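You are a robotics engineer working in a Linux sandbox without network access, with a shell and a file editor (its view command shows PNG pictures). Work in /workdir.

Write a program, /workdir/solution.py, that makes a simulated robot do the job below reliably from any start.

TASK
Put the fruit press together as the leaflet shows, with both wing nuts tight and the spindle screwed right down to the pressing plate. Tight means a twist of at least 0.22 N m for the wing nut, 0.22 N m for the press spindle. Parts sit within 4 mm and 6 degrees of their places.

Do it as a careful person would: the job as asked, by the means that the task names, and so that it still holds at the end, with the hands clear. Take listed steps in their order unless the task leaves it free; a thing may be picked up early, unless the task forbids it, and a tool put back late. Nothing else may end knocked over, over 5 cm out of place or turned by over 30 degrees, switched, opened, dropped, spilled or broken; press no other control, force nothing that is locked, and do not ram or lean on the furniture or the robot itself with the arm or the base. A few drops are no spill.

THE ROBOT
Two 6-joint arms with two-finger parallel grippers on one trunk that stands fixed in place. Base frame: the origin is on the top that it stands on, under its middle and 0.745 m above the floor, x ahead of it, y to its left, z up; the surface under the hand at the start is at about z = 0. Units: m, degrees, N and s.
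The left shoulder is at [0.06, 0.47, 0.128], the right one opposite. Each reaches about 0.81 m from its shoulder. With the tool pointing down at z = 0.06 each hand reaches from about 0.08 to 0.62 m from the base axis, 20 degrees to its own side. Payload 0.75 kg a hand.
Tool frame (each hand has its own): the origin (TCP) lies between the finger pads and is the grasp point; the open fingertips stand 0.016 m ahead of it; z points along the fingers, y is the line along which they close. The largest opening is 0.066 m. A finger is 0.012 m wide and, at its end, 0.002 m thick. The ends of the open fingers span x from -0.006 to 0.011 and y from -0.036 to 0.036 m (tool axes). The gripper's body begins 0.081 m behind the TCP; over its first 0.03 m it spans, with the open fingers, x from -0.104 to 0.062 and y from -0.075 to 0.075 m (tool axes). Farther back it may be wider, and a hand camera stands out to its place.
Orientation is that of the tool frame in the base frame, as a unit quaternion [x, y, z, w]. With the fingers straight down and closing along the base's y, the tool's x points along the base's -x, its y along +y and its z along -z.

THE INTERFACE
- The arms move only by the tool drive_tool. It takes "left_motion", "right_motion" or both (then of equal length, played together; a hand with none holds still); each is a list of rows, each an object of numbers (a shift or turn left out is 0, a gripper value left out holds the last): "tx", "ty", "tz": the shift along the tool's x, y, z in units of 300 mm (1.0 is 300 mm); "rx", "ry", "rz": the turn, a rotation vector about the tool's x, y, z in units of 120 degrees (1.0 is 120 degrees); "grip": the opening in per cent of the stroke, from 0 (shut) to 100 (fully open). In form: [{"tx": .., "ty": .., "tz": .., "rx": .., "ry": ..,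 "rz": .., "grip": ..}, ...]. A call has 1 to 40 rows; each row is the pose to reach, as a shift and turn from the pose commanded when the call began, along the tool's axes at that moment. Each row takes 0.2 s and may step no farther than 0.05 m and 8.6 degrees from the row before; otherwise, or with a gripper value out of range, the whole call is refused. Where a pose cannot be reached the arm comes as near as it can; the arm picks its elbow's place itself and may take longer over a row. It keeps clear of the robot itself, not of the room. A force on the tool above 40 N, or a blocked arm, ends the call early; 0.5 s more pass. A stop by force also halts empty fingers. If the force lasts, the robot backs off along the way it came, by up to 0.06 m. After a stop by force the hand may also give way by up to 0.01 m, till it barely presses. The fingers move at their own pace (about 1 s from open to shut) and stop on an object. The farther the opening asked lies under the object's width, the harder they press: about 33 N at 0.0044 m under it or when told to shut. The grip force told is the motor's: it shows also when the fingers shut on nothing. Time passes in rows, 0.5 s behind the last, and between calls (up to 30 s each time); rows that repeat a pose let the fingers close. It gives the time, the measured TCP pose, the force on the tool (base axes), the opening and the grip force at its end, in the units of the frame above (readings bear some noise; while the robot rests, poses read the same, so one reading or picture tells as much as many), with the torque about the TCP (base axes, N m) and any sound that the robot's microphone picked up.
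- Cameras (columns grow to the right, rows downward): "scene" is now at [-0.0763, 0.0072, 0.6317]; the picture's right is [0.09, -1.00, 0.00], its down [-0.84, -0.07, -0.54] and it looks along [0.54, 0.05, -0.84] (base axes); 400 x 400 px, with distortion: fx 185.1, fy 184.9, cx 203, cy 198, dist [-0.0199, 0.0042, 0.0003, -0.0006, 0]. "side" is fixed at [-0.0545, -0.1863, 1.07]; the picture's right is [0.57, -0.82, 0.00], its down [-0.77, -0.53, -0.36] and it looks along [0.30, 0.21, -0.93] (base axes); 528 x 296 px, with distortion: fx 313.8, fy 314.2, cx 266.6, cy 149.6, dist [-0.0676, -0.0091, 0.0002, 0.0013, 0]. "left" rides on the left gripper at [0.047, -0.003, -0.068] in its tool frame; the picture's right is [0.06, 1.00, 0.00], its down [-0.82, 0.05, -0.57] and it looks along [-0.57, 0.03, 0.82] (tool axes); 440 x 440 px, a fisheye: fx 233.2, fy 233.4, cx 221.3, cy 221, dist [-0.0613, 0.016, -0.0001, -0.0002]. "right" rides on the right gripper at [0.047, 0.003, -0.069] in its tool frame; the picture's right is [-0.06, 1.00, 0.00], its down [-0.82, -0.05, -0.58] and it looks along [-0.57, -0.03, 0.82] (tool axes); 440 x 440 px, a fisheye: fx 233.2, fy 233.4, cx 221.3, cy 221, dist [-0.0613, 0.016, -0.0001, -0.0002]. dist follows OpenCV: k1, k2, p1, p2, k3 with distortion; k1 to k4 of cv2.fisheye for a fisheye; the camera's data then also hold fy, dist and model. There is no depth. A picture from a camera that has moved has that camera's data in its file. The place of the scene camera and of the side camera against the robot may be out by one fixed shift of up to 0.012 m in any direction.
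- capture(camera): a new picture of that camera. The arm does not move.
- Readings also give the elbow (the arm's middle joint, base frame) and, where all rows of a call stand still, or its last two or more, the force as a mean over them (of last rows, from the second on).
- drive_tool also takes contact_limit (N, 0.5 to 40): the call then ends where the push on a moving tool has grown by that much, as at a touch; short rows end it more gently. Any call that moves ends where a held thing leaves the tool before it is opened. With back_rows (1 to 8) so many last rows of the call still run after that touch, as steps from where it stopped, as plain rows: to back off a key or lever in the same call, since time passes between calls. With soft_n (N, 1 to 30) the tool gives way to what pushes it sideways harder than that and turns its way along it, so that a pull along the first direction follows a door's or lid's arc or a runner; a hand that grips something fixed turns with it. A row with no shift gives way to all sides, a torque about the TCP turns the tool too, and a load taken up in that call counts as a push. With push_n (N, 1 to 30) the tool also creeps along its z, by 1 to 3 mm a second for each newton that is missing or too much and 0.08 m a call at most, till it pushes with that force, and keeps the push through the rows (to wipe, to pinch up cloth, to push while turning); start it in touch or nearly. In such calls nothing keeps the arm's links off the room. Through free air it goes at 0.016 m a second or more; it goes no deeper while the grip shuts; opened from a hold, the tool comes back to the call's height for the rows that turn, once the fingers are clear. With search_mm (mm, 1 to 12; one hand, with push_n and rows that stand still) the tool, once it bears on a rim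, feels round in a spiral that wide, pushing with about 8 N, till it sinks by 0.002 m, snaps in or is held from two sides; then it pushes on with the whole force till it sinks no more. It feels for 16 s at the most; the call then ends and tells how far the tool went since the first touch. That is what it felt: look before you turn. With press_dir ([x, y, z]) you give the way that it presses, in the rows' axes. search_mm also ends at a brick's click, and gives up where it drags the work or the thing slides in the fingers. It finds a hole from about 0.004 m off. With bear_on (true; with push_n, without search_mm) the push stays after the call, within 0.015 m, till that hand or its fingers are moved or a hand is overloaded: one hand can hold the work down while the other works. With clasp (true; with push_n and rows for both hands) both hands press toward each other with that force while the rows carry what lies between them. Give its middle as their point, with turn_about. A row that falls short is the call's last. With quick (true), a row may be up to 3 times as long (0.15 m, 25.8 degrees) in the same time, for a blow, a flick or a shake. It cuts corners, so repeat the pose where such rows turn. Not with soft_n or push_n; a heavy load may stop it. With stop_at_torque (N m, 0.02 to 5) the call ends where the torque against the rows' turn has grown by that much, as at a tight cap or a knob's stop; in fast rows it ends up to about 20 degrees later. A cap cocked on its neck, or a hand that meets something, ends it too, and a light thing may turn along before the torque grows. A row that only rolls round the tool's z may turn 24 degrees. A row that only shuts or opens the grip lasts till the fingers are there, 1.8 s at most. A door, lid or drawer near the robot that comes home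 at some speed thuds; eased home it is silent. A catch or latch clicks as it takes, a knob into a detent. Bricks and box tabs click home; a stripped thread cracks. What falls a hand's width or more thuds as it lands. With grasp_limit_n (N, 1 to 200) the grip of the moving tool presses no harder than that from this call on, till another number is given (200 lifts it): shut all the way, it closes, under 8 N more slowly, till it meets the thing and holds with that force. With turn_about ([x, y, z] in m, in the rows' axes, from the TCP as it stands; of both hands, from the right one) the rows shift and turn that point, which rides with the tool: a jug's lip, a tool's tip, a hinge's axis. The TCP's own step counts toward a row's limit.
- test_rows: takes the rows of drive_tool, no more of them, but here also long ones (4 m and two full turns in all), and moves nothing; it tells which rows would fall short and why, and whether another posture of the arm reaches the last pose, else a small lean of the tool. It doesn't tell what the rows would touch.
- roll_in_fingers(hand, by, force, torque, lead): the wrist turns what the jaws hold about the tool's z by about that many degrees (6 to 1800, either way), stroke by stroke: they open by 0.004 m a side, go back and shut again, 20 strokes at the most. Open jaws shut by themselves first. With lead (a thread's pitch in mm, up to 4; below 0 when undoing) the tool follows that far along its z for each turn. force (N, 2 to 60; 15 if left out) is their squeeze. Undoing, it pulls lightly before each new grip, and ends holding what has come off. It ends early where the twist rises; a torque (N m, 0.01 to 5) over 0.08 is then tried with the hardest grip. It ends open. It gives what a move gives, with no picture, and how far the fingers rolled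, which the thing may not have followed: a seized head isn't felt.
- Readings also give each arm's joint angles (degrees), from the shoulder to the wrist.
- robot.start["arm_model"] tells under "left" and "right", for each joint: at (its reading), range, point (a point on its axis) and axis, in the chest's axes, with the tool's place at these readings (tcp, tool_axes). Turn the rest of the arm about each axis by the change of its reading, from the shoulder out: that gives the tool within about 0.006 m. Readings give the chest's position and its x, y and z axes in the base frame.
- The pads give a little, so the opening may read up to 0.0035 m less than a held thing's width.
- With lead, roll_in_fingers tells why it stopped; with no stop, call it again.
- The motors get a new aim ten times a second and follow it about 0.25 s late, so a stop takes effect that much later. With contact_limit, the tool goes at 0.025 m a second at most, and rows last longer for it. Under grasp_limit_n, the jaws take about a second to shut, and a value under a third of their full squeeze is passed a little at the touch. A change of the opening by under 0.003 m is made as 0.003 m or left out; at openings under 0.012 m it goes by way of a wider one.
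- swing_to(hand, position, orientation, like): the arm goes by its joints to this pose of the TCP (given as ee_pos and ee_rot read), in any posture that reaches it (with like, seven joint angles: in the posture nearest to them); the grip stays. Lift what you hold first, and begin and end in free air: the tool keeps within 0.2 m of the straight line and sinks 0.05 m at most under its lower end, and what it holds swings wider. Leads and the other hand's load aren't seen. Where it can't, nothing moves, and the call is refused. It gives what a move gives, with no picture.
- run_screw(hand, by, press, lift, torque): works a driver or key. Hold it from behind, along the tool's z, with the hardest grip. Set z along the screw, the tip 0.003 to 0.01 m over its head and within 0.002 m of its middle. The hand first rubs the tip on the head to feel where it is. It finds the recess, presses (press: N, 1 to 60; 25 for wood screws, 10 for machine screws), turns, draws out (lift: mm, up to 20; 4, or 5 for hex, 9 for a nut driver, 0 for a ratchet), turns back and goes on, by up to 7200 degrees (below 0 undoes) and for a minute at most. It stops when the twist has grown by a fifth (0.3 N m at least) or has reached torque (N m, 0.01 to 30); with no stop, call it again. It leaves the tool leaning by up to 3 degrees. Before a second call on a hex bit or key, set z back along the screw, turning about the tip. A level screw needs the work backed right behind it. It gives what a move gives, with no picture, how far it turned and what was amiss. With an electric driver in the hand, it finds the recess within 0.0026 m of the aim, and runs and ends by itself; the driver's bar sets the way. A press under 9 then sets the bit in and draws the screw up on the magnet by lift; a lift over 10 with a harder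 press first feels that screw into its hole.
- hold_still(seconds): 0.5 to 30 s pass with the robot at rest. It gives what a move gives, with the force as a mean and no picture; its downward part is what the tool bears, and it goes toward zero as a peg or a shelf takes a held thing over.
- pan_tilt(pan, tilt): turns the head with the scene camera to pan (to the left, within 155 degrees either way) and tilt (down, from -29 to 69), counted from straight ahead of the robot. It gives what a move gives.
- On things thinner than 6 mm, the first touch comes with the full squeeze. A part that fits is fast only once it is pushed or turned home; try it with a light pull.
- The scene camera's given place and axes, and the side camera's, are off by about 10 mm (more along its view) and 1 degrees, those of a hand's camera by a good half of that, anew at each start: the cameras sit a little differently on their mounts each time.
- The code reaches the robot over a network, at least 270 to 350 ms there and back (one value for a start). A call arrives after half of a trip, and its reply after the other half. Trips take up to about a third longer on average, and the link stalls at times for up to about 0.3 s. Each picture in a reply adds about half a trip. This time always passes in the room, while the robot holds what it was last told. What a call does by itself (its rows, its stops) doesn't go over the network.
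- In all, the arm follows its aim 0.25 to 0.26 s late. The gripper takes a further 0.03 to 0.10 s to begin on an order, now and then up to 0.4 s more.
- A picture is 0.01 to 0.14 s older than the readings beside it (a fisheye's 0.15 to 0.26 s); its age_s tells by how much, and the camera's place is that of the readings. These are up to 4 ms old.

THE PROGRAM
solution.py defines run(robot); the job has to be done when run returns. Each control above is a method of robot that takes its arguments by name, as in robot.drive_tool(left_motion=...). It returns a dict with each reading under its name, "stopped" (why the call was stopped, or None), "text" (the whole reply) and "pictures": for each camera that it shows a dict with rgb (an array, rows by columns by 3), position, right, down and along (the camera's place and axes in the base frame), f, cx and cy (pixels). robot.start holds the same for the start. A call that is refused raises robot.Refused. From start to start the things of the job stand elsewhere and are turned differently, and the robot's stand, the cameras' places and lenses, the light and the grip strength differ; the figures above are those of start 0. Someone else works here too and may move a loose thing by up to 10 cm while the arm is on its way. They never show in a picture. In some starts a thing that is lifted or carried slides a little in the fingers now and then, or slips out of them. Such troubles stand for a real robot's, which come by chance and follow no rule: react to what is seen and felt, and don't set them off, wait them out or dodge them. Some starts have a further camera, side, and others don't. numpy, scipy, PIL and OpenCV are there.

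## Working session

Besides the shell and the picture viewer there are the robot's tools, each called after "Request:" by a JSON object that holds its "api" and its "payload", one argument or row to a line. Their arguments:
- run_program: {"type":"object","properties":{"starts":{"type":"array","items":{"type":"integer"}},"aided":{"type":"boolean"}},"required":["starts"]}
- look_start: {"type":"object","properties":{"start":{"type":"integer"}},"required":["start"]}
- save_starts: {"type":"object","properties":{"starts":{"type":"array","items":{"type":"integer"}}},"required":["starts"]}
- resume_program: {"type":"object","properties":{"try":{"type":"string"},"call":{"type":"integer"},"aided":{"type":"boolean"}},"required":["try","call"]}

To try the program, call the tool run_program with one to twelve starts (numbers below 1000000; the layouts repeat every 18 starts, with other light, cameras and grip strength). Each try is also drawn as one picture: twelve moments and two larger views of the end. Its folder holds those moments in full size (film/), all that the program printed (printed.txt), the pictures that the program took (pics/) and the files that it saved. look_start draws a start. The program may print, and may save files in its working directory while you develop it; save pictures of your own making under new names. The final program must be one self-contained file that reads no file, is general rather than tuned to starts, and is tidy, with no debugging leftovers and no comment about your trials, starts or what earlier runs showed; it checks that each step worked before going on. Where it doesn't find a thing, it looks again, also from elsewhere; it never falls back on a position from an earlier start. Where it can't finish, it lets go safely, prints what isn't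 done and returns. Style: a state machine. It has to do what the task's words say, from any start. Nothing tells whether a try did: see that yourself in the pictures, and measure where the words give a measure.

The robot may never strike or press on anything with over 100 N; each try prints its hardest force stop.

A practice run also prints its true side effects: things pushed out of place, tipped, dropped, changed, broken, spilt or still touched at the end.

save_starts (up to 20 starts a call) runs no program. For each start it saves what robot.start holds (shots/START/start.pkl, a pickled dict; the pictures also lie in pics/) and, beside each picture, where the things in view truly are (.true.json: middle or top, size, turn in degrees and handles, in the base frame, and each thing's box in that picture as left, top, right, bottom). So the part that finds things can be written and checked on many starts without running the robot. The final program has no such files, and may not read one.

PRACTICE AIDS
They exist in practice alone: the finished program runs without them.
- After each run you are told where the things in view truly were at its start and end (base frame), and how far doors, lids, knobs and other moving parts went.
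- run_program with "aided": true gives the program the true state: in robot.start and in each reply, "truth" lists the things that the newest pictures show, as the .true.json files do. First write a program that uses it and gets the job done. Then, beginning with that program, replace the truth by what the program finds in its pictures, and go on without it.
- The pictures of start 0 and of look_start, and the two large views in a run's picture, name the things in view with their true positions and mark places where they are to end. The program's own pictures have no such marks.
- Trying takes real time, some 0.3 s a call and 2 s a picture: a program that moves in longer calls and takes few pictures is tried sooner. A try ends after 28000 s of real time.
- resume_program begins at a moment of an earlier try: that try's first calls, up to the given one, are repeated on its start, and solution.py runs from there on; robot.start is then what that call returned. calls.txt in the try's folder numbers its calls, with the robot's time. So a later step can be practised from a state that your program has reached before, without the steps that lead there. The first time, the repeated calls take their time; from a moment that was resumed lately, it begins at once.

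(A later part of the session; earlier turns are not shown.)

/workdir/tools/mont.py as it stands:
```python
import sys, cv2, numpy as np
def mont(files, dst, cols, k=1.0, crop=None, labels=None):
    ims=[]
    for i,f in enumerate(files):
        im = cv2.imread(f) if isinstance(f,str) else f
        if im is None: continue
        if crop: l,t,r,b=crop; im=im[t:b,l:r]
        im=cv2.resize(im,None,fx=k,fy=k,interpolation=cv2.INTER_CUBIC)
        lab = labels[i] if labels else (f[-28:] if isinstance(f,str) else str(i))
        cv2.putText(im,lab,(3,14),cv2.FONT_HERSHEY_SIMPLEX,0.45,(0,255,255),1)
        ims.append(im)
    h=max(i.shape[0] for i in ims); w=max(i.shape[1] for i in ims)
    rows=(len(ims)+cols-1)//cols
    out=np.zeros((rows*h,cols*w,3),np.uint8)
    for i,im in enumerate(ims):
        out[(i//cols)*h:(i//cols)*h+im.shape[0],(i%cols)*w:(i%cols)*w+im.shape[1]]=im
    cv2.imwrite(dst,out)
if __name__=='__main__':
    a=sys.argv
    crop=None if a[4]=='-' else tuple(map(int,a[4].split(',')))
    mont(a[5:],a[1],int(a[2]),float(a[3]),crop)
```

```bash
cd /workdir; cat src/a_geometry.py src/b_parts.py
```

```text
import cv2
import numpy as np
from scipy.spatial.transform import Rotation

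# ------------------------------------------------------------------ geometry
# Poses are 4 x 4 matrices; lengths are in metres and angles in degrees.

MM = 0.001
X, Y, Z = np.eye(3)
norm = np.linalg.norm


def unit(v):
    return np.asarray(v, float) / norm(v)


def pose(R=np.eye(3), p=(0, 0, 0)):
    T = np.eye(4)
    T[:3, :3], T[:3, 3] = R, p
    return T


def shift(p):
    return pose(p=p)


def turn(axis, deg=1.0):
    return pose(Rotation.from_rotvec(np.radians(deg) * np.asarray(axis, float)).as_matrix())


def nudge(v):
    """A small motion from millimetres and degrees."""
    return shift(v[:3] * MM) @ turn(v[3:6])


def inv(T):
    return pose(T[:3, :3].T, -T[:3, :3].T @ T[:3, 3])


def apply(T, P):
    return np.asarray(P, float) @ T[:3, :3].T + T[:3, 3]


def rotvec(T):
    return np.degrees(Rotation.from_matrix(T[:3, :3]).as_rotvec())


def gap(A, B):
    """Distance and angle between two poses."""
    return norm(A[:3, 3] - B[:3, 3]), norm(rotvec(inv(A) @ B))


def blend(A, B, s):
    return pose((A @ turn(rotvec(inv(A) @ B), s))[:3, :3], A[:3, 3] + s * (B[:3, 3] - A[:3, 3]))


def about(p, T):
    """The motion T carried out about the point p."""
    return shift(p) @ T @ shift(-np.asarray(p))


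def up(dz):
    return shift([0, 0, dz])


def heading(v):
    return np.degrees(np.arctan2(v[1], v[0]))


def angle(a, b):
    return np.degrees(np.arctan2(norm(np.cross(a, b)), np.dot(a, b)))


def wrap(deg, period=360):
    return (deg + period / 2) % period - period / 2


def placed(x, y, yaw=0.0, z=0.0):
    return shift([x, y, z]) @ turn(Z, yaw)


def level(T):
    """The pose T with its z axis set upright."""
    return placed(T[0, 3], T[1, 3], heading(T[:3, 0]), T[2, 3])


def circle(r, n=12):
    a = np.arange(n) * 2 * np.pi / n
    return r * np.c_[np.cos(a), np.sin(a)]


def rect(a, b):
    return np.array([[a, b], [-a, b], [-a, -b], [a, -b]]) / 2


def loft(rings):
    """A solid from (outline, height) rings that run outward, up and inward again."""
    return np.array([np.c_[outline, np.full(len(outline), z)] for outline, z in rings])


def lathe(profile, n=32):
    return loft([(circle(r, n), z) for r, z in profile])


def prism(outline, z0, z1):
    outline = np.array(outline, float)
    middle = outline * 0 + outline.mean(0)
    return loft([(middle, z0), (outline, z0), (outline, z1), (middle, z1)])


def rod(r, z0, z1, n=24):
    return prism(circle(r, n), z0, z1)


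def bore(r, z0, z1):
    """The two rims of a hole through another solid."""
    return lathe([(r, z0), (r + 1, z0 + 0.5), (r + 1, z1 - 0.5), (r, z1)], 20)


def pick(fields, keep):
    return {name: values[keep] for name, values in fields.items()}


class Shape:
    """A part's outline and faces, from (finish, solid) pairs in millimetres."""

    def __init__(self, solids):
        edges, faces = [], []
        for finish, grid in solids:
            a = grid * MM
            b, d = np.roll(a, -1, 1), np.roll(a, -1, 0)
            c = np.roll(b, -1, 0)
            n = np.cross(c - a, d - b)
            n /= norm(n, axis=-1, keepdims=True) + 1e-15
            for p, q, m in ((a, b, np.roll(n, 1, 0)), (d, a, np.roll(n, 1, 1))):
                edges.append([v.reshape(-1, 3) for v in (p, q, n, m)] + [np.full(n.size // 3, finish)])
            faces += [np.stack(corners, -2).reshape(-1, 3, 3) for corners in ((a, b, c), (a, c, d))]
        A, B, N1, N2, finish = map(np.concatenate, zip(*edges))
        convex = np.sum(np.cross(N1, N2) * (B - A), 1) > 1e-9
        self.all = dict(A=A, B=B, N1=N1, N2=N2, finish=finish, index=np.arange(len(A)))
        self.lines = pick(self.all, convex)
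        faces = np.concatenate(faces)
        normals = np.cross(faces[:, 1] - faces[:, 0], faces[:, 2] - faces[:, 0])
        real = norm(normals, axis=1) > 1e-12
        self.faces, self.normals = faces[real], normals[real]

    def depth(self, eye, P):
        """The share of the way from the eye to each point at which a face is first met."""
        faces = self.faces - eye
        height = np.sum(self.normals * faces[:, 0], 1)
        front = height < 0
        faces, height, normals, rays = faces[front], height[front], self.normals[front], P - eye
        hit = np.ones((len(rays), len(faces)), bool)
        for k in range(3):
            hit &= rays @ np.cross(faces[:, k], faces[:, (k + 1) % 3]).T <= 0
        i, j = np.nonzero(hit)
        share = np.full(len(rays), np.inf)
        np.minimum.at(share, i, height[j] / np.minimum(np.sum(rays[i] * normals[j], 1), -1e-20))
        return share

    def edges(self, eye, spacing):
        """Points on the edges that the eye sees, about `spacing` radians apart."""
        E = dict(self.lines)
        E['front1'], E['front2'] = (np.sum((eye - E['A']) * E[n], 1) > 0 for n in ('N1', 'N2'))
        E['rim'] = E['front1'] != E['front2']
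        E = pick(E, E['rim'] | (E['front1'] & (np.sum(E['N1'] * E['N2'], 1) < 0.6)))
        sight = eye - E['A']
        steps = norm(np.cross(E['B'] - E['A'], sight), axis=1) / np.sum(sight ** 2, 1) / spacing
        total = np.r_[0, np.cumsum(steps)]
        marks = np.arange(0.5, total[-1])
        k = np.searchsorted(total, marks) - 1
        E = pick(E, k)
        E['t'] = ((marks - total[k]) / steps[k])[:, None]
        E['P'] = E['A'] + E['t'] * (E['B'] - E['A'])
        E['D'] = (E['B'] - E['A']) / norm(E['B'] - E['A'], axis=1, keepdims=True)
        E['out'] = E['N1'] + E['N2']
        E = pick(E, self.depth(eye, E['P'] + 0.1 * MM * E['out']) > 0.998)
        E['free'] = E['rim'] & np.isinf(self.depth(eye, E['P'] + 0.5 * MM * E['out']))
        return E

# --------------------------------------------------------------------- parts
# Sizes in millimetres. Each part's origin is under its middle as it stands in the finished press.

SOCKET_RING, SOCKET_FLOOR, SOCKET_TOP = 60.5, 22.0, 43.0
POST, POST_TOP, STUD_TOP = 105.0, 150.0, 171.5
STAVE_LENGTH, HOOP_HEIGHT, PLATE_HEIGHT, BEAM_HEIGHT, BLOCK_HEIGHT = 95.0, 14.0, 112.5, 12.0, 34.5


def base_solids():
    outer, inner = rect(17.9, 30.7), rect(10.7, 24.1)
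    socket = loft([(outer, 21), (outer, SOCKET_TOP), (inner, SOCKET_TOP), (inner, 21)]) + [SOCKET_RING, 0, 0]
    solids = [('dish', lathe([(0, 13), (84.5, 13), (90, 40.2), (85.7, 40.2), (81, 22), (0, 22)], 60)),
              ('dish', apply(turn(Y, -90), rod(6.9, 84, 110, 12)) + [0, 0, 18.5])]
    solids += [('dish', apply(turn(Z, 30 * k), socket)) for k in range(12)]
    for y in (POST, -POST):
        solids += [('steel', rod(7.4, 21, POST_TOP, 16) + [0, y, 0]), ('steel', rod(4.1, POST_TOP - 1, STUD_TOP, 16) + [0, y, 0]),
                   ('dish', prism(rect(27.8, 35), 13, 22.5) + [0, y - 4 * np.sign(y), 0])]
    return solids


def nut_solids():
    wing = apply(turn(X, 90), prism([(8.5, 2.6), (18.9, 8.2), (20.9, 21.4), (13.1, 22.2), (7.6, 12.3)], -1.4, 1.4))
    return [('brass', rod(9, 0, 12.1, 20)), ('hole', bore(4.3, 0, 12.1)), ('brass', wing), ('brass', apply(turn(Z, 180), wing))]


def spindle_solids():
    handle = lathe([(0, -31.5), (5.9, -31.5), (7.4, -30), (7.4, 30), (5.9, 31.5), (0, 31.5)], 16)
    return [('steel', lathe([(0, 0), (3.9, 0), (5.4, 2), (5.4, 67), (0, 67)], 16)), ('steel', rod(10.9, 66, 85, 20)),
            ('red', apply(turn(Y, 90), handle) + [0, 0, 76])]


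def rack_solids():
    outer, inner = rect(36.2, 22), rect(28.8, 14)
    collar = loft([(outer, 11), (outer, 28), (inner, 28), (inner, 11)])
    return [('wood', prism(rect(249.5, 59.5), 0, 12))] + [('wood', collar + [x, 0, 0]) for x in range(-100, 101, 40)]


SHAPES = {
    'base': Shape(base_solids()),
    'rack': Shape(rack_solids()),
    'stave': Shape([('pale', prism(rect(23.6, 10.6), 0, STAVE_LENGTH))]),
    'hoop': Shape([('steel', lathe([(69.5, 1), (71.3, 1), (71.3, 14), (55.2, 14), (55.2, 13.5), (69.5, 13.5)], 60))]),
    'plate': Shape([('wood', rod(50.8, 0, 13.5, 40)), ('steel', lathe([(0, 13), (24, 13), (24, 15), (11, 23), (0, 23)], 24)),
                    ('steel', rod(11, 20, 112)), ('steel', rod(14.1, 111.5, PLATE_HEIGHT))]),
    'beam': Shape([('green', prism(rect(237, 29.4), 0, BEAM_HEIGHT))] +
                  [('hole', bore(r, 0, BEAM_HEIGHT) + [x, 0, 0]) for x, r in ((0, 6.4), (POST, 4.5), (-POST, 4.5))]),
    'nut': Shape(nut_solids()),
    'spindle': Shape(spindle_solids()),
    'block': Shape([('wood', prism(rect(59.3, 59.3), 0, BLOCK_HEIGHT)), ('hole', bore(7, 5, BLOCK_HEIGHT))]),
}


def row(xs, *ys):
    return [(x, y) for x in xs for y in ys]


# How things look on the table: (colour, weight, height, points); a negative weight marks where the colour ends.
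PROBES = {
    'base': [('green', 3, 40, circle(80, 24)), ('green', 1, 22, circle(25, 6)), ('green', -2, 38, circle(102, 10)[[0, 1, 2, 3, 4, 6, 7, 8, 9]]),
             ('green', 0.7, 20, [(-102, 0)] + row((-11, 11), -108, 108))],
    'rack': [('brown', 2, 12, row(range(-115, 116, 23), -23, 23)), ('brown', -2, 4, row(range(-115, 116, 46), -42, 42) + row((-136, 136), -20, 0, 20)),
             ('pale', 1, 100, row(range(-100, 101, 40), 0))],
    'hoop': [('grey', 2, 14, circle(63, 16)), ('grey', -1, 14, circle(44, 10)), ('grey', -1, 14, circle(83, 16))],
    'plate': [('grey', 1, 18, circle(16, 6)), ('brown', 2, 13, circle(39, 12)), ('brown', -1, 6, circle(64, 12)), ('grey', 0.5, 112, circle(6, 3))],
    'beam': [('green', 2, 12, row(range(-112, 113, 16), 0)), ('green', -1.5, 8, row(range(-105, 106, 30), -26, 26)), ('green', -0.5, 8, row((-130, 130), 0))],
    'block': [('brown', 2, 34, row((-22, 0, 22), -22, 22) + row((-22, 22), 0)), ('brown', -2, 17, circle(54, 12))],
    'pot': [('clay', 1, 25, circle(18, 6)), ('clay', 1, 70, circle(28, 8)), ('clay', -0.7, 20, circle(70, 12))],
    'nut': [('brass', 2, 10, circle(5, 4)), ('brass', -1, 10, circle(32, 8))],
    'spindle': [('red', 2, 11, row((-25, -17, 17, 25), 38)), ('red', -1, 11, row((-44, 0, 44), 38) + row((-22, 22), 20, 56)),
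                ('grey', 1, 9, row((0,), -30, -15, 0, 15, 38))],
}
```

```bash
cd /workdir; cat src/c_vision.py src/d_kin.py
```

```text
# -------------------------------------------------------------------- vision

# Colour directions that are higher on a finish than on the table, which is scaled to (1, 1, 1).
CUES = {'green': (-1, 1, 0), 'dish': (-1, 1, 0), 'brass': (0.5, 0.5, -1), 'red': (1, -1, 0)}
# Corners of the finger on the +y side at zero opening: near tip, far tip, ridge, pad root, near root.
FINGER = np.array([(9.2, 0.1, 16.4), (-0.7, -0.1, 15.2), (20.5, 28, -43), (-26.2, 6.9, -55), (19.3, 6.1, -40)]) * MM


def finger(side, opening):
    return (FINGER + [0, opening / 2, 0]) * [1, side, 1]


def sample(image, uv):
    uv = np.asarray(uv, np.float32)
    flat = uv.reshape(-1, 2)
    padded = np.resize(flat, (len(flat) // 1024 + 1, 1024, 2))
    values = cv2.remap(image, padded, None, cv2.INTER_LINEAR)
    return values.reshape((-1,) + image.shape[2:])[:len(flat)].reshape(uv.shape[:-1] + image.shape[2:])


def ramp(value, low, high):
    return np.clip((value - low) / (high - low), 0, 1)


class View:
    """A picture with its camera's pose, its colours taken relative to the table's."""

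    def __init__(self, picture, T=None):
        axes = np.c_[picture['right'], picture['down'], picture['along']]
        self.T = pose(Rotation.from_matrix(axes).as_matrix(), picture['position']) if T is None else T
        self.focal = np.array([picture['f'], picture.get('fy', picture['f'])])
        self.centre = np.array([picture['cx'], picture['cy']], float)
        self.k = np.array(picture.get('dist', np.zeros(5)), float)
        self.fisheye = picture.get('model') == 'fisheye'
        self.rgb = cv2.GaussianBlur(picture['rgb'].astype(np.float32), (0, 0), 0.6)
        v, u = np.indices(self.rgb.shape[:2])
        self.valid = np.float32(np.hypot(u - self.centre[0], v - self.centre[1]) < (230 if self.fisheye else 1e4))
        self.valid[[0, -1]] = self.valid[:, [0, -1]] = 0
        self.balance()

    def balance(self):
        grid = np.stack(np.meshgrid(np.arange(0.05, 0.56, 0.006), np.arange(-0.5, 0.5, 0.006), [0]), -1).reshape(-1, 3)
        uv = self.see(grid)
        weight = sample(self.valid, uv) / np.sum((grid - self.T[:3, 3]) ** 2, 1)
        logs = np.log(sample(self.rgb, uv) + 3)
        tone = np.c_[logs[:, 0] - logs[:, 1], logs[:, 1] - logs[:, 2], logs[:, 1]]
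        weight *= (tone[:, 0] > 0.05) & (tone[:, 1] > 0.14) & (tone[:, 2] > 3.4)
        order = np.argsort(tone, 0)
        middle = np.argmax(np.cumsum(weight[order], 0) >= weight.sum() / 2, 0)
        a, b, light = tone[order[middle, range(3)], range(3)] if weight.any() else (0.23, 0.32, 4.6)
        self.img = np.float32((self.rgb + 3) / np.exp([light + a, light, light - b]))
        logs = np.log(cv2.GaussianBlur(self.img, (0, 0), 0.6) + 0.02)
        self.red, self.yellow, self.light = logs[..., 0] - logs[..., 1], logs[..., 1] - logs[..., 2], logs[..., 1]

    def hide_fingers(self, mount, opening):
        t = np.linspace(0, 1, 12)[:, None]
        for side in (1, -1):
            near, far, ridge, root, _ = apply(inv(mount), finger(side, opening))
            top, inner = self.project(near + 0.85 * t * (ridge - near)), self.project(far + t * (root - far))
            outer = self.centre[0] + 400 * side
            outline = np.int32(np.r_[top[::-1], inner, [[inner[-1, 0], 500], [outer, 500], [outer, top[-1, 1] - 25]]])
            cv2.fillPoly(self.valid, [outline], 0)
            cv2.polylines(self.valid, [outline], True, 0, 3)
        self.balance()

    def project(self, P):
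        """Pixels of points in the camera's frame."""
        k = self.k
        if self.fisheye:
            r = np.hypot(P[..., 0], P[..., 1]) + 1e-12
            t = np.minimum(np.arctan2(r, P[..., 2]), 1.5)
            t = t * (1 + t ** 2 * (k[0] + t ** 2 * (k[1] + t ** 2 * (k[2] + t ** 2 * k[3]))))
            return P[..., :2] * (t / r)[..., None] * self.focal + self.centre
        x, y = (np.clip(P[..., i] / np.maximum(P[..., 2], 1e-6), -1.6, 1.6) for i in (0, 1))
        r2 = x * x + y * y
        g = 1 + r2 * (k[0] + r2 * (k[1] + r2 * k[4])) + 2 * k[2] * y + 2 * k[3] * x
        return np.stack([x * g + k[3] * r2, y * g + k[2] * r2], -1) * self.focal + self.centre

    def see(self, P):
        return self.project(apply(inv(self.T), P))

    def across(self, T, E):
        """Pixels and outward pixel normals of the edge points E at the pose T in the camera's frame."""
        uv = self.project(apply(T, E['P']))
        along, out = (self.project(apply(T, E['P'] + 1e-5 * E[name])) - uv for name in ('D', 'out'))
        normal = along[:, ::-1] * [1, -1] / (norm(along, axis=1, keepdims=True) + 1e-12)
        return uv, normal * np.where(np.sum(normal * out, 1) < 0, -1, 1)[:, None]

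    def steps(self, uv, normal, cue, reach):
        """Offsets and strengths of the colour steps along each normal, and which points are in view."""
        s = np.arange(-reach - 1.25, reach + 1.3, 0.5)
        line = uv[:, None] + s[:, None] * normal[:, None]
        side = (normal[:, ::-1] * [1, -1])[:, None]
        colour = sum(sample(self.img, line + k * side) for k in (-1, 0, 1)) / 3
        valid = sample(self.valid, line) > 0.99
        valid = valid[:, :-3] & valid[:, 3:]
        drop = (colour[:, :-3] - colour[:, 3:])
        step = np.where(cue.any(1)[:, None], np.einsum('nsc,nc->ns', drop, cue), norm(drop, axis=2) / 1.73)
        a, b, c = step[:, :-2], step[:, 1:-1], step[:, 2:]
        peak = (b > a) & (b >= c) & (b > 0) & valid[:, :-2] & valid[:, 2:]
        offset = s[1:-4] + 0.75 + np.clip(0.25 * (a - c) / np.minimum(a - 2 * b + c, -1e-6), -0.5, 0.5)
        contrast = (b / ((colour[:, 1:-4] + colour[:, 4:-1]).mean(2) / 2 + 0.22)) ** 2
        strength = np.where(peak, contrast / (contrast + 0.07 ** 2), 0)
        best = np.argsort(-strength, 1)[:, :5]
        return np.take_along_axis(offset, best, 1), np.take_along_axis(strength, best, 1), valid[:, valid.shape[1] // 2]


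def outline(shape, view, T, others=(), spacing=0.014):
    """The edge points of a shape at T in the camera's frame, each with its colour cue and weight."""
    E = shape.edges(inv(T)[:3, 3], spacing)
    for other, U in others:
        U = inv(U) @ view.T
        E = pick(E, other.depth(U[:3, 3], apply(U @ T, E['P'])) > 0.995)
    E['cue'], E['w'] = np.zeros((len(E['P']), 3)), np.where(E['rim'], 1.0, 0.5)
    for finish, cue in CUES.items():
        E['cue'][(E['finish'] == finish) & E['free']] = cue
    inside = (E['finish'] == 'dish') & ~E['free']
    top1, top2 = E['N1'][:, 2] > 0.9, E['N2'][:, 2] > 0.9
    E['cue'][inside], E['w'][inside] = Y, 0.5 * (top1 | top2)[inside]
    E['out'][inside] = np.where(top1[:, None], E['N2'], E['N1'])[inside]
    E['w'][E['finish'] == 'none'] = 0
    return pick(E, E['w'] > 0)


def nearest_step(offset, strength, expected, width, floor):
    w = strength * np.exp(-0.5 * ((offset - expected[:, None]) / width) ** 2)
    total = w.sum(1)
    return (w * offset).sum(1) / (total + 1e-12), total / (total + floor)


def adjust(terms, sigma, reaches, x=None):
    """Find the parameters x (zero mean, spread sigma) that lay model edges on the pictures' edges.

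    A term is (view, pose in the camera's frame as a function of x, edges as a function of that pose).
    Returns x and, for each term, the share of its edges that is met and their number."""
    x = np.zeros(len(sigma)) if x is None else np.array(x, float)
    prior = np.diag(np.asarray(sigma, float) ** -2)
    for reach in reaches:
        rows, start = [], x
        for k, (view, where, edges) in enumerate(terms):
            T = where(x)
            E = edges(T)
            uv, normal = view.across(T, E)
            moved = [where(x + 1e-3 * e) for e in np.eye(len(x))]
            J = np.stack([np.sum((view.project(apply(U, E['P'])) - uv) * normal, 1) / 1e-3 for U in moved], 1)
            rows.append((J, *view.steps(uv, normal, E['cue'], reach), E['w'], np.full(len(uv), k)))
        J, offset, strength, seen, weight, term = map(np.concatenate, zip(*rows))
        for width in (0.4 * reach,) * 4 + (0.28 * reach,) * 4:
            expected = J @ (x - start)
            found, trust = nearest_step(offset, strength, expected, width, 0.08)
            Jw = J.T * trust * weight / (1 + 0.4 * reach) ** 2
            x = x + np.linalg.solve(Jw @ J + prior, Jw @ (found - expected) - prior @ x)
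    met = nearest_step(offset, strength, J @ (x - start), 0.8, 0.3)[1]
    count = np.bincount(term, weight * seen, len(terms))
    return x, np.bincount(term, weight * met * seen, len(terms)) / np.maximum(count, 1), count


def fit(view, shape, T, sigma, reaches=(6, 3, 2), others=(), pivot=None):
    """Refine a shape's pose; sigma is its spread in mm and degrees, in the frame `pivot`."""
    pivot = shift(T[:3, 3]) if pivot is None else pivot
    moved = lambda x: pivot @ nudge(x) @ inv(pivot) @ T
    term = view, lambda x: inv(view.T) @ moved(x), lambda U: outline(shape, view, U, others)
    x, score, count = adjust([term], sigma, reaches)
    return moved(x), score[0] * min(count[0] / 25, 1)


def fit_mount(picture, mount, opening):
    """The hand camera's pose in the tool's frame, from the open fingers' edges."""
    rows = []
    for side in (1, -1):
        corner = finger(side, opening)
        for a, b, span, n, out, cue, w in ((0, 2, (0.03, 0.85), 40, (1, 0.3, 0.5), -1, 1), (0, 1, (0.15, 0.85), 10, (0, -1, 1), -1, 1.5),
                                           (1, 3, (0.03, 0.9), 50, (-0.3, -1, 0), -1, 1), (0, 4, (0.1, 0.9), 30, (1, -1, 0), 0, 0.5)):
            line = corner[b] - corner[a]
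            rows += [(corner[a] + t * line, unit(line), np.multiply(out, [1, side, 1]), [cue / 3] * 3, w) for t in np.linspace(*span, n)]
    E = dict(zip(('P', 'D', 'out', 'cue', 'w'), map(np.array, zip(*rows))))
    term = View(picture), lambda x: inv(mount @ nudge(x)), lambda T: E
    x, score, _ = adjust([term], [5, 5, 5, 0.5, 0.5, 0.5], (36, 22, 12, 6, 3, 2))
    return mount @ nudge(x), score[0]


def colour_map(view, colour):
    """How well each pixel matches a colour, from 0 to 1."""
    red, yellow, light = view.red, view.yellow, view.light
    if colour == 'green':
        return ramp(-red, 0.15, 0.3) * ramp(yellow - red, -0.05, 0.05)
    if colour == 'brown':
        return ramp(red, 0.02, 0.08) * ramp(-light, 0.1, 0.3) * ramp(-red, -0.32, -0.22)
    if colour == 'pale':
        return ramp(light, -0.1, 0.2) * ramp(yellow, -0.06, 0.0)
    if colour == 'grey':
        return ramp(-red - yellow, 0.05, 0.18) * ramp(red, -0.35, -0.25) * ramp(light, -0.6, -0.3)
    if colour == 'brass':
        return ramp(yellow, 0.08, 0.3) * ramp(red, -0.05, 0.03) * ramp(light, -1.1, -0.7)
    if colour == 'clay':
        return ramp(red, 0.12, 0.22)
    return ramp(red, 0.15, 0.45)


def search(view, kind, centre, span, step, yaws=(0,), count=1, apart=0.03, keep=None):
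    """The best places for a kind of thing around a centre: a list of (score, pose on the table)."""
    pad = int(0.15 / step) + 1
    xs, ys = (c + step * np.arange(-int(s / step) - pad, int(s / step) + pad + 1) for c, s in zip(centre, span))
    grid = np.stack(np.meshgrid(xs, ys, [0.0], indexing='ij'), -1)[:, :, 0]
    layers = [(sample((2 * colour_map(view, colour) - 1) * view.valid, view.see(grid + z * MM * Z)), weight / len(points), np.array(points) * MM)
              for colour, weight, z, points in PROBES[kind]]
    grid = grid[pad:-pad, pad:-pad]
    scores = np.zeros((len(yaws),) + grid.shape[:2], np.float32)
    for score, yaw in zip(scores, yaws):
        for layer, weight, points in layers:
            for i, j in np.int32(np.round(points @ turn(Z, yaw)[:2, :2].T / step)) + pad:
                score += weight * layer[i:i + grid.shape[0], j:j + grid.shape[1]]
    best, found = scores.max(0) / sum(abs(probe[1]) for probe in PROBES[kind]), []
    if keep is not None:
        best[~keep(grid)] = -1
    for _ in range(count):
        i, j = np.unravel_index(best.argmax(), best.shape)
        found.append((float(best[i, j]), placed(*grid[i, j, :2], yaws[scores[:, i, j].argmax()])))
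        best[norm(grid - grid[i, j], axis=2) < apart] = -1
    return found

# ---------------------------------------------------------------------- arms

UPPER_ARM, UPPER_ARM_SET, FOREARM, HAND = 0.30587, 11.23, 0.300, 0.1997
TOOL_AXES = np.array([[0, 0, 1.0], [0, 1, 0], [-1, 0, 0]])
LIMITS = np.array([[-172, -101, 14, -172, -102, -172], [172, 67, 175, 172, 123, 172]], float)
MOUNTS = {'left': shift([0.0467, -0.0029, -0.0671]) @ turn([-28.06, -26.44, 83.61]),
          'right': shift([0.0470, 0.0028, -0.0690]) @ turn([-26.89, -28.52, 90.23])}


class Setback(Exception):
    """A step did not work out and has to be tried anew."""


def spin(axis, deg):
    c, s = np.cos(np.radians(deg)), np.sin(np.radians(deg))
    i, j = (axis + 1) % 3, (axis + 2) % 3
    R = np.zeros(np.shape(deg) + (3, 3))
    R[..., axis, axis], R[..., i, i], R[..., j, j], R[..., j, i], R[..., i, j] = 1, c, c, s, -s
    return R


class Chain:
    """The kinematics of one arm; the left one mirrors the right."""

    def __init__(self, hand):
        self.sign = -1 if hand == 'left' else 1
        self.shoulder = np.array([0.06, -0.47 * self.sign, 0.128])

    def links(self, q):
        """Elbow, wrist and tool pose for one or many rows of joint angles."""
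        q = np.moveaxis(np.asarray(q, float), -1, 0)
        R = spin(2, self.sign * q[0])
        elbow = self.shoulder + UPPER_ARM * (R @ spin(1, q[1] + UPPER_ARM_SET))[..., 2]
        R = R @ spin(1, q[1] + q[2] - 90)
        wrist = elbow + FOREARM * R[..., 0]
        R = R @ spin(0, self.sign * q[3]) @ spin(1, q[4]) @ spin(0, self.sign * q[5])
        T = np.zeros(q.shape[1:] + (4, 4))
        T[..., :3, :3], T[..., :3, 3], T[..., 3, 3] = R @ TOOL_AXES, wrist + HAND * R[..., 0], 1
        return elbow, wrist, T

    def tool(self, q):
        return self.links(q)[2]

    def joints(self, T, near=None):
        """Joint angles for a tool pose, nearest to the posture `near`; None beyond the arm's length."""
        wrist = T[:3, 3] - HAND * T[:3, 2] - self.shoulder
        d = norm(wrist)
        if not 0.05 < d < UPPER_ARM + FOREARM:
            return None
        bend = np.degrees(np.arccos((d * d - UPPER_ARM ** 2 - FOREARM ** 2) / (2 * UPPER_ARM * FOREARM)))
        lean = angle(wrist, Z) - np.degrees(np.arccos((UPPER_ARM ** 2 + d * d - FOREARM ** 2) / (2 * UPPER_ARM * d)))
        W = (spin(2, heading(wrist)) @ spin(1, lean + bend - 90)).T @ T[:3, :3] @ TOOL_AXES.T
        roll, pitch, twist = heading([-W[2, 0], W[1, 0]]), angle(W[:, 0], X), heading([W[0, 2], W[0, 1]])
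        if abs(wrap(roll - (0 if near is None else self.sign * near[3]))) > 90:
            roll, pitch, twist = wrap(roll + 180), -pitch, wrap(twist + 180)
        return np.array([heading(wrist), lean - UPPER_ARM_SET, bend + UPPER_ARM_SET, roll, pitch, twist]) * [self.sign, 1, 1, self.sign, 1, self.sign]

    def jacobian(self, q, point=(0, 0, 0)):
        """Metres of a tool point and degrees of turn, in base axes, for each degree of each joint."""
        T = self.tool(q)
        moved = self.tool(q + 1e-3 * np.eye(6))
        return np.array([np.r_[apply(U, point) - apply(T, point), rotvec(U @ inv(T))] for U in moved]).T / 1e-3


def read_pose(reply, hand):
    return pose(Rotation.from_quat(reply[hand + '_ee_rot']).as_matrix(), reply[hand + '_ee_pos'])


def read_joints(reply, hand, chain):
    """The motors' angles, made finer by the pose that is read beside them."""
    q = np.delete(np.array(reply[hand + '_joint angles'], float), 2)
    T = read_pose(reply, hand)
    miss = np.r_[T[:3, 3] - chain.tool(q)[:3, 3], rotvec(T @ inv(chain.tool(q)))]
    weight = np.array([1 / 6e-5] * 3 + [1 / 0.04] * 3)
    J = chain.jacobian(q) * weight[:, None]
    return q + np.linalg.solve(J.T @ J + np.eye(6) / 0.03 ** 2, J.T @ (miss * weight))
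```

```bash
cd /workdir; cat src/e_arm.py src/f_world.py; cat tools/build.py dev/devhead.py tools/env.py
```

```text
PLAY = np.array([0.34, 0.5, 0.37, 0.1, 0.08, 0.27])       # half the dead band that friction gives each joint
STIFFNESS = np.array([0.75, 4.6, 4.0, 0.18, 0.65, 0.18])  # N m for each degree that a joint is held back
OPEN = 0.066


class Arm:
    """One arm in true joint angles: the motors' readings plus calibrated offsets."""

    def __init__(self, robot, hand):
        self.robot, self.hand, self.chain = robot, hand, Chain(hand)
        self.offset, self.mount = np.zeros(6), MOUNTS[hand]
        self.bias, self.way = np.zeros(6), np.zeros(6)
        self.held = self.grasp = None
        self.note(robot.start)
        self.note(robot.swing_to(hand=hand, position=list(self.reply[hand + '_ee_pos']), orientation=list(self.reply[hand + '_ee_rot']),
                                 like=list(self.reply[hand + '_joint angles'])))
        self.command = read_pose(robot.start, hand)
        self.ordered = self.chain.joints(self.command, self.read)

    def note(self, reply):
        self.reply, self.read = reply, read_joints(reply, self.hand, self.chain)
        self.opening = reply[self.hand + '_opening']

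    @property
    def q(self):
        return self.read + self.offset

    @property
    def T(self):
        return self.chain.tool(self.q)

    def solve(self, T):
        """Joint angles for a tool pose, or None where the arm has no easy posture for it."""
        q = self.chain.joints(T)
        easy = q is not None and np.all(q > LIMITS[0]) and np.all(q < LIMITS[1]) and q[4] > 12
        return q if easy else None

    def send(self, angles, grip=None, **options):
        """Order rows of motor angles. Returns why the robot stopped, or None."""
        poses = self.chain.tool(angles)
        while len(poses):
            count = 1
            while count < min(40, len(poses)) and gap(self.command, poses[count])[1] < 172:
                count += 1
            rows = []
            for T in poses[:count]:
                step = inv(self.command) @ T
                rows.append(dict(zip(('tx', 'ty', 'tz', 'rx', 'ry', 'rz'), map(float, np.r_[step[:3, 3] / 0.3, rotvec(step) / 120]))))
                if grip is not None:
                    rows[-1]['grip'] = float(np.clip(100 * grip / OPEN, 0, 100))
            self.note(self.robot.drive_tool(**{self.hand + '_motion': rows}, **options))
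            if self.reply['stopped']:
                log('STOP', self.reply['text'][:400])  # dev
                self.command, self.ordered, self.way = read_pose(self.reply, self.hand), self.read, np.zeros(6)
                return self.reply['stopped']
            self.command, poses = poses[count - 1], poses[count:]
        self.ordered = angles[-1]
        return None

    def spaced(self, angles):
        """The rows with more put between wherever one would step too far."""
        rows, last = [], self.ordered
        for q in angles:
            distance, turned = gap(self.chain.tool(last), self.chain.tool(q))
            count = int(max(distance / 0.046, turned / 8.2)) + 1
            rows += [last + (q - last) * (k + 1) / count for k in range(count)]
            last = q
        return np.array(rows)

    def follow(self, path, grip=None, free=True, **options):
        """Go through rows of true joint angles, leading each joint by its dead band."""
        before, last, way, rows = self.read, self.q, np.zeros(6), []
        for q in path:
            moved = abs(q - last) > 0.012
            way, last = np.where(moved, np.sign(q - last), way), np.where(moved, q, last)
            rows.append(q - self.offset + self.bias + way * PLAY)
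        stopped = self.send(self.spaced(rows), grip, **options)
        if free and not stopped:
            lead = self.ordered - self.read
            slid = (way != 0) & (abs(self.read - before) > 0.04)
            self.bias = np.where(slid, lead - way * PLAY, np.clip(self.bias, lead - PLAY, lead + PLAY))
            REC.append((self.hand, before, np.array(rows), self.read, way, self.reply[self.hand + '_wrist_force'], self.reply[self.hand + '_ft_torque'], self.held))  # dev
        return stopped

    def through(self, goals, step=0.035, **options):
        """Move in joint space through the goals, easing out at the last."""
        points = np.array([self.q] + list(goals))
        dense = np.concatenate([np.linspace(a, b, 12, endpoint=False) for a, b in zip(points, points[1:])] + [points[-1:]])
        poses = self.chain.tool(dense)
        effort = [max(d / step, a / 7.4) for d, a in map(gap, poses, poses[1:])]
        clock = np.r_[0, np.cumsum(np.maximum(effort, abs(np.diff(dense, axis=0)).max(1) / 12) + 1e-9)]
        marks = np.r_[np.arange(clock[-1] - 0.6, 0, -1)[::-1], max(clock[-1] - 0.15, 0.85 * clock[-1]), clock[-1]]
        return self.follow(np.array([np.interp(marks, clock, joint) for joint in dense.T]).T, **options)

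    def straight(self, T, start=None, spacing=0.01):
        start = self.T if start is None else start
        distance, turned = gap(start, T)
        count = int(max(distance / spacing, turned / 4)) + 1
        path = [self.chain.joints(blend(start, T, (k + 1) / count)) for k in range(count)]
        if any(q is None for q in path):
            raise Setback('out of reach')
        return path

    def line(self, T, step=0.015, **options):
        return self.through(self.straight(T), step, **options)

    def miss(self, T, point=(0, 0, 0)):
        return apply(T, point) - apply(self.T, point)

    def settle(self, T, point=(0, 0, 0), within=0.4 * MM, tries=4):
        """Work the tool to a nearby pose until a point of it is there."""
        for _ in range(tries):
            log('   settle', self.miss(T, point) / MM, self.chain.joints(T) - self.q)  # dev
            if norm(self.miss(T, point) * [1, 1, 0.4]) < within and gap(self.T, T)[1] < 0.5:
                break
            self.line(T, 0.01)

    def grip(self, opening, **options):
        self.send(np.array([self.ordered]), opening, **options)

    def push(self):
        """The force and torque that the tool exerts, from how far the joints are held back beyond their friction."""
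        lead = self.ordered - self.read - self.bias
        torque = STIFFNESS * (lead - np.clip(lead, -PLAY, PLAY))
        return np.linalg.solve((self.chain.jacobian(self.q) * [[57.3]] * 1).T * [1, 1, 1, 1 / 57.3, 1 / 57.3, 1 / 57.3], torque)

    def look(self):
        picture = self.robot.capture(camera=self.hand)['pictures'][self.hand]
        view = View(picture, self.T @ self.mount)
        view.hide_fingers(self.mount, self.opening)
        view.dev = keep_shot(self, picture)  # dev
        return view


# --------------------------------------------------------------------- world

# Room that things take: (middle, half sizes, corner radius round z), in millimetres.
BULK = {
    'base': [((0, 0, 21), (0, 0, 22), 90), ((-100, 0, 14), (10, 7, 14), 0), ((0, 0, 12), (14, 119, 12), 0)] +
            [((0, y, top / 2), (0, 0, top / 2), r) for y in (POST, -POST) for top, r in ((POST_TOP, 7.5), (STUD_TOP, 4))],
    'rack': [((0, 0, 6), (125, 30, 6), 0), ((0, 0, 14), (118, 11, 14), 0)],
    'stave': [((0, 0, 47.5), (12, 5.5, 47.5), 0)],
    'hoop': [((x, y, 7), (0, 0, 7), 9) for x, y in circle(63, 28)],
    'plate': [((0, 0, 7), (0, 0, 7), 51), ((0, 0, 56), (0, 0, 56.5), 14)],
    'beam': [((0, 0, 6), (119, 15, 6), 0)],
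    'nut': [((0, 0, 6), (0, 0, 6), 9), ((0, 0, 13), (21, 2, 10), 0)],
    'spindle': [((0, 0, 33), (0, 0, 33), 6), ((0, 0, 76), (32, 7.5, 7.5), 0), ((0, 0, 76), (0, 0, 10), 11)],
    'block': [((0, 0, 17), (30, 30, 18), 0)],
    'pot': [((0, 0, 55), (0, 0, 55), 58)],
    'leaflet': [((30, 0, 140), (30, 230, 140), 0)],
    'mast': [((0, 0, 300), (0, 0, 300), 25), ((0, 0, 20), (0, 0, 20), 50)],
}


def gripper_balls(opening):
    """Centres and radii of balls that cover the gripper, in the tool's frame."""
    finger_balls = [(x, y + opening / MM / 2, z, r) for x, y, z, r in (
        (1, 1.5, 14.5, 2), (7.5, 1.5, 14.5, 2), (0, 3, 6, 3.5), (8, 3.5, 6, 3.5), (-2, 5, -4, 5), (8, 6, -4, 5), (-4, 7, -16, 7), (8, 10, -16, 7),
        (-8, 9, -30, 8), (10, 15, -30, 8), (-13, 12, -46, 11), (10, 20, -44, 11), (-12, 20, -66, 16), (8, 24, -64, 16))]
    body = [(-3, y, -102, 23) for y in (-54, -27, 0, 27, 54)] + [(-82, 0, -106, 27), (-50, 0, -120, 25), (48, 0, -76, 14), (44, 0, -100, 18),
                                                                   (0, 0, -135, 38), (0, 0, -170, 38), (0, 0, -200, 42)]
    return np.array(finger_balls + [(x, -y, z, r) for x, y, z, r in finger_balls] + body) * MM


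class Thing:
    def __init__(self, kind, T):
        self.kind, self.T, self.shape = kind, T, SHAPES.get(kind)
        self.fitted = False

    def distance(self, P):
        """How far each point is from the thing."""
        local, best = apply(inv(self.T), P) / MM, np.inf
        for middle, half, radius in BULK[self.kind]:
            d = abs(local - middle) - half
            side = np.hypot(np.maximum(d[..., 0], 0), np.maximum(d[..., 1], 0)) + np.minimum(d[..., :2].max(-1), 0) - radius
            best = np.minimum(best, np.hypot(np.maximum(side, 0), np.maximum(d[..., 2], 0)) + np.minimum(np.maximum(side, d[..., 2]), 0))
        return best * MM

    def skin(self):
        """Points on the thing's edges, in its own frame."""
        lines = self.shape.lines
        P = np.concatenate([lines['A'] + t * (lines['B'] - lines['A']) for t in np.linspace(0, 1, 13)])
        return P[np.unique(np.round(P / 0.012), axis=0, return_index=True)[1]]


class World:
    """The things on the table, and ways round them."""

    def __init__(self):
        self.things = [Thing('mast', np.eye(4))]

    def add(self, kind, T):
        self.things.append(Thing(kind, T))
        return self.things[-1]

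    def all(self, kind):
        return [thing for thing in self.things if thing.kind == kind]

    def clearance(self, arm, path, opening=None, skip=(), load=None, floor=0.0):
        """The least distance from the arm (and what it carries) to anything, for each row of joint angles."""
        elbow, wrist, T = arm.chain.links(np.array(path))
        balls = gripper_balls(arm.opening if opening is None else opening)
        if load is not None:
            balls = np.r_[balls, np.c_[load, np.zeros(len(load))]]
        P = np.einsum('nij,kj->nki', T[:, :3, :3], balls[:, :3]) + T[:, None, :3, 3]
        share = np.linspace(0.1, 0.9, 9)[:, None]
        P = np.concatenate([P, wrist[:, None] + share * (elbow - wrist)[:, None]], 1)
        radius = np.r_[balls[:, 3], [0.038] * len(share)]
        least = P[..., 2] - floor
        low, high = P.min((0, 1)) - 0.3, P.max((0, 1)) + 0.3
        for thing in self.things:
            if thing not in skip and thing is not arm.held and np.all((thing.T[:2, 3] > low[:2]) & (thing.T[:2, 3] < high[:2])):
                least = np.minimum(least, thing.distance(P))
        return (least - radius).min(1)

    def route(self, arm, goal, opening=None, margin=0.025):
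        """Joint-space waypoints to the goal that keep clear of things."""
        start, rng = arm.q, np.random.default_rng(0)
        load = None if arm.held is None else apply(inv(arm.grasp), arm.held.skin())
        options = [[]]
        for lift in (5, 10, 16, 24, 34):
            raised = lambda share: start + share * (goal - start) - [0, lift, 0, 0, 0, 0]
            options += [[raised(0.5)], [raised(0.1)], [raised(0.9)], [raised(0.25), raised(0.75)], [raised(0), raised(1)]]
        for _ in range(60):
            options.append([start + share * (goal - start) + rng.normal([0, -18, 0, 0, 0, 0], [4, 10, 10, 5, 8, 10]) for share in (0, 1)])
        best = None
        for vias in options:
            points = np.array([start] + [np.clip(via, np.maximum(LIMITS[0], [-180] * 4 + [10, -180]), LIMITS[1]) for via in vias] + [goal])
            path = np.concatenate([np.linspace(a, b, int(abs((b - a) * [1, 1, 1, 0.5, 0.5, 0.3]).max() / 2) + 2) for a, b in zip(points, points[1:])])
            room = self.clearance(arm, path, opening, load=load)
            way = np.r_[0, np.cumsum(norm(np.diff(arm.chain.tool(path)[:, :3, 3], axis=0), axis=1))]
            wanted = np.minimum(margin, np.minimum(room[0] + 0.25 * way, room[-1] + 0.25 * (way[-1] - way)) - 2 * MM)
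            short = (wanted - room).max()
            if best is None or short < best[0]:
                best = short, points[1:], room.min()
            if short <= 0:
                break
        log('   route', len(best[1]), 'short %.1f room %.1f' % (best[0] / MM, best[2] / MM))  # dev
        if best[0] > 0.6 * margin:
            raise Setback('no clear way')
        return best[1]
import sys,glob,re
src=''.join(open(f).read() for f in sorted(glob.glob('/workdir/src/[a-z]_*.py')))
if sys.argv[1:]==['final']:
    src=''.join(l for l in src.splitlines(True) if not l.rstrip().endswith('# dev'))
else:
    src+='\n'+open('/workdir/dev/devhead.py').read()+''.join('\n'+open('/workdir/dev/'+f+'.py').read() for f in sys.argv[1:])
    src+='''
_run = run
def run(robot):
    try: _run(robot)
    except Exception:
        import traceback; log(traceback.format_exc()); print(traceback.format_exc()[-600:])
    finally: dev_dump()
'''
compile(src,'solution.py','exec'); open('/workdir/solution.py','w').write(src); print(len(src.splitlines()),'lines')
import os, sys, time, pickle
LOG = open('log.txt', 'a') if os.path.exists('printed.txt') else sys.stdout
REC, SHOTS = [], []
def log(*a):
    with np.printoptions(precision=2, suppress=True, linewidth=220):
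        print(*[round(v, 3) if isinstance(v, float) else v for v in a], file=LOG, flush=True)
def keep_shot(arm, picture):
    SHOTS.append(dict(pic=picture, hand=arm.hand, T=arm.T, q=arm.q, mount=arm.mount, open=arm.opening, clock=arm.reply['clock'], fits=[]))
    return len(SHOTS) - 1
def keep_fit(view, kind, T0, T, score, **kw):
    if hasattr(view, 'dev'): SHOTS[view.dev]['fits'].append(dict(kind=kind, T0=T0, T=T, score=score, **kw))
def dev_dump():
    pickle.dump(SHOTS, open('shots.pkl', 'wb')); pickle.dump(REC, open('rec.pkl', 'wb'))
import sys,os,time,pickle,glob
os.environ['OMP_NUM_THREADS']='1'; os.environ['OPENBLAS_NUM_THREADS']='1'
sys.path.insert(0,'/workdir/tools')
from mont import mont
for _f in sorted(glob.glob('/workdir/src/[a-z]_*.py')): exec(compile(open(_f).read(),_f,'exec'))
np.set_printoptions(precision=2,suppress=True,linewidth=200)
def load(run,st=None,name='shots'):
    return pickle.load(open(glob.glob(f'/workdir/runs/{run:03d}_start{"*" if st is None else st}/{name}.pkl')[0],'rb'))
def draw(v,objs,k=3,crop=None,size=None,raw=False):
    im=np.uint8(np.clip(255*np.clip(v.img*[1,.85,.7]*.62,0,9)**.7,0,255))[...,::-1]; im=cv2.resize(im,None,fx=k,fy=k,interpolation=cv2.INTER_CUBIC); U=[]
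    for m,T in objs:
        E=outline(m,v,inv(v.T)@T,spacing=.03/k); u=v.see(apply(T,E['P'])); ok=sample(v.valid,u)>.5; U.append(u[ok])
        for p,sl in zip((u[ok]+.5)*k-.5,E['rim'][ok]):
            if not raw: cv2.circle(im,tuple(int(a*8) for a in p),7,(0,0,255) if sl else (255,128,0),-1,cv2.LINE_AA,3)
    if size:
        c=(U[0].min(0)+U[0].max(0))/2 if len(U[0]) else (220,150); l,t=np.clip(np.array(c)-np.array(size)/2,0,np.array(v.img.shape[1::-1])-size); crop=(l,t,l+size[0],t+size[1])
    if crop: l,t,r,b=crop; im=im[int(t*k):int(t*k)+int((b-t)*k),int(l*k):int(l*k)+int((r-l)*k)]
    return im
def ray(v,uv):
    from scipy.optimize import least_squares
    r=least_squares(lambda x:v.project(np.r_[x,1])-uv,[0,0]).x; return v.T[:3,:3]@unit(np.r_[r,1])
def on_z(v,uv,z):
    d=ray(v,uv); return v.T[:3,3]+d*(z-v.T[2,3])/d[2]
exec(open('/workdir/dev/devhead.py').read())
```

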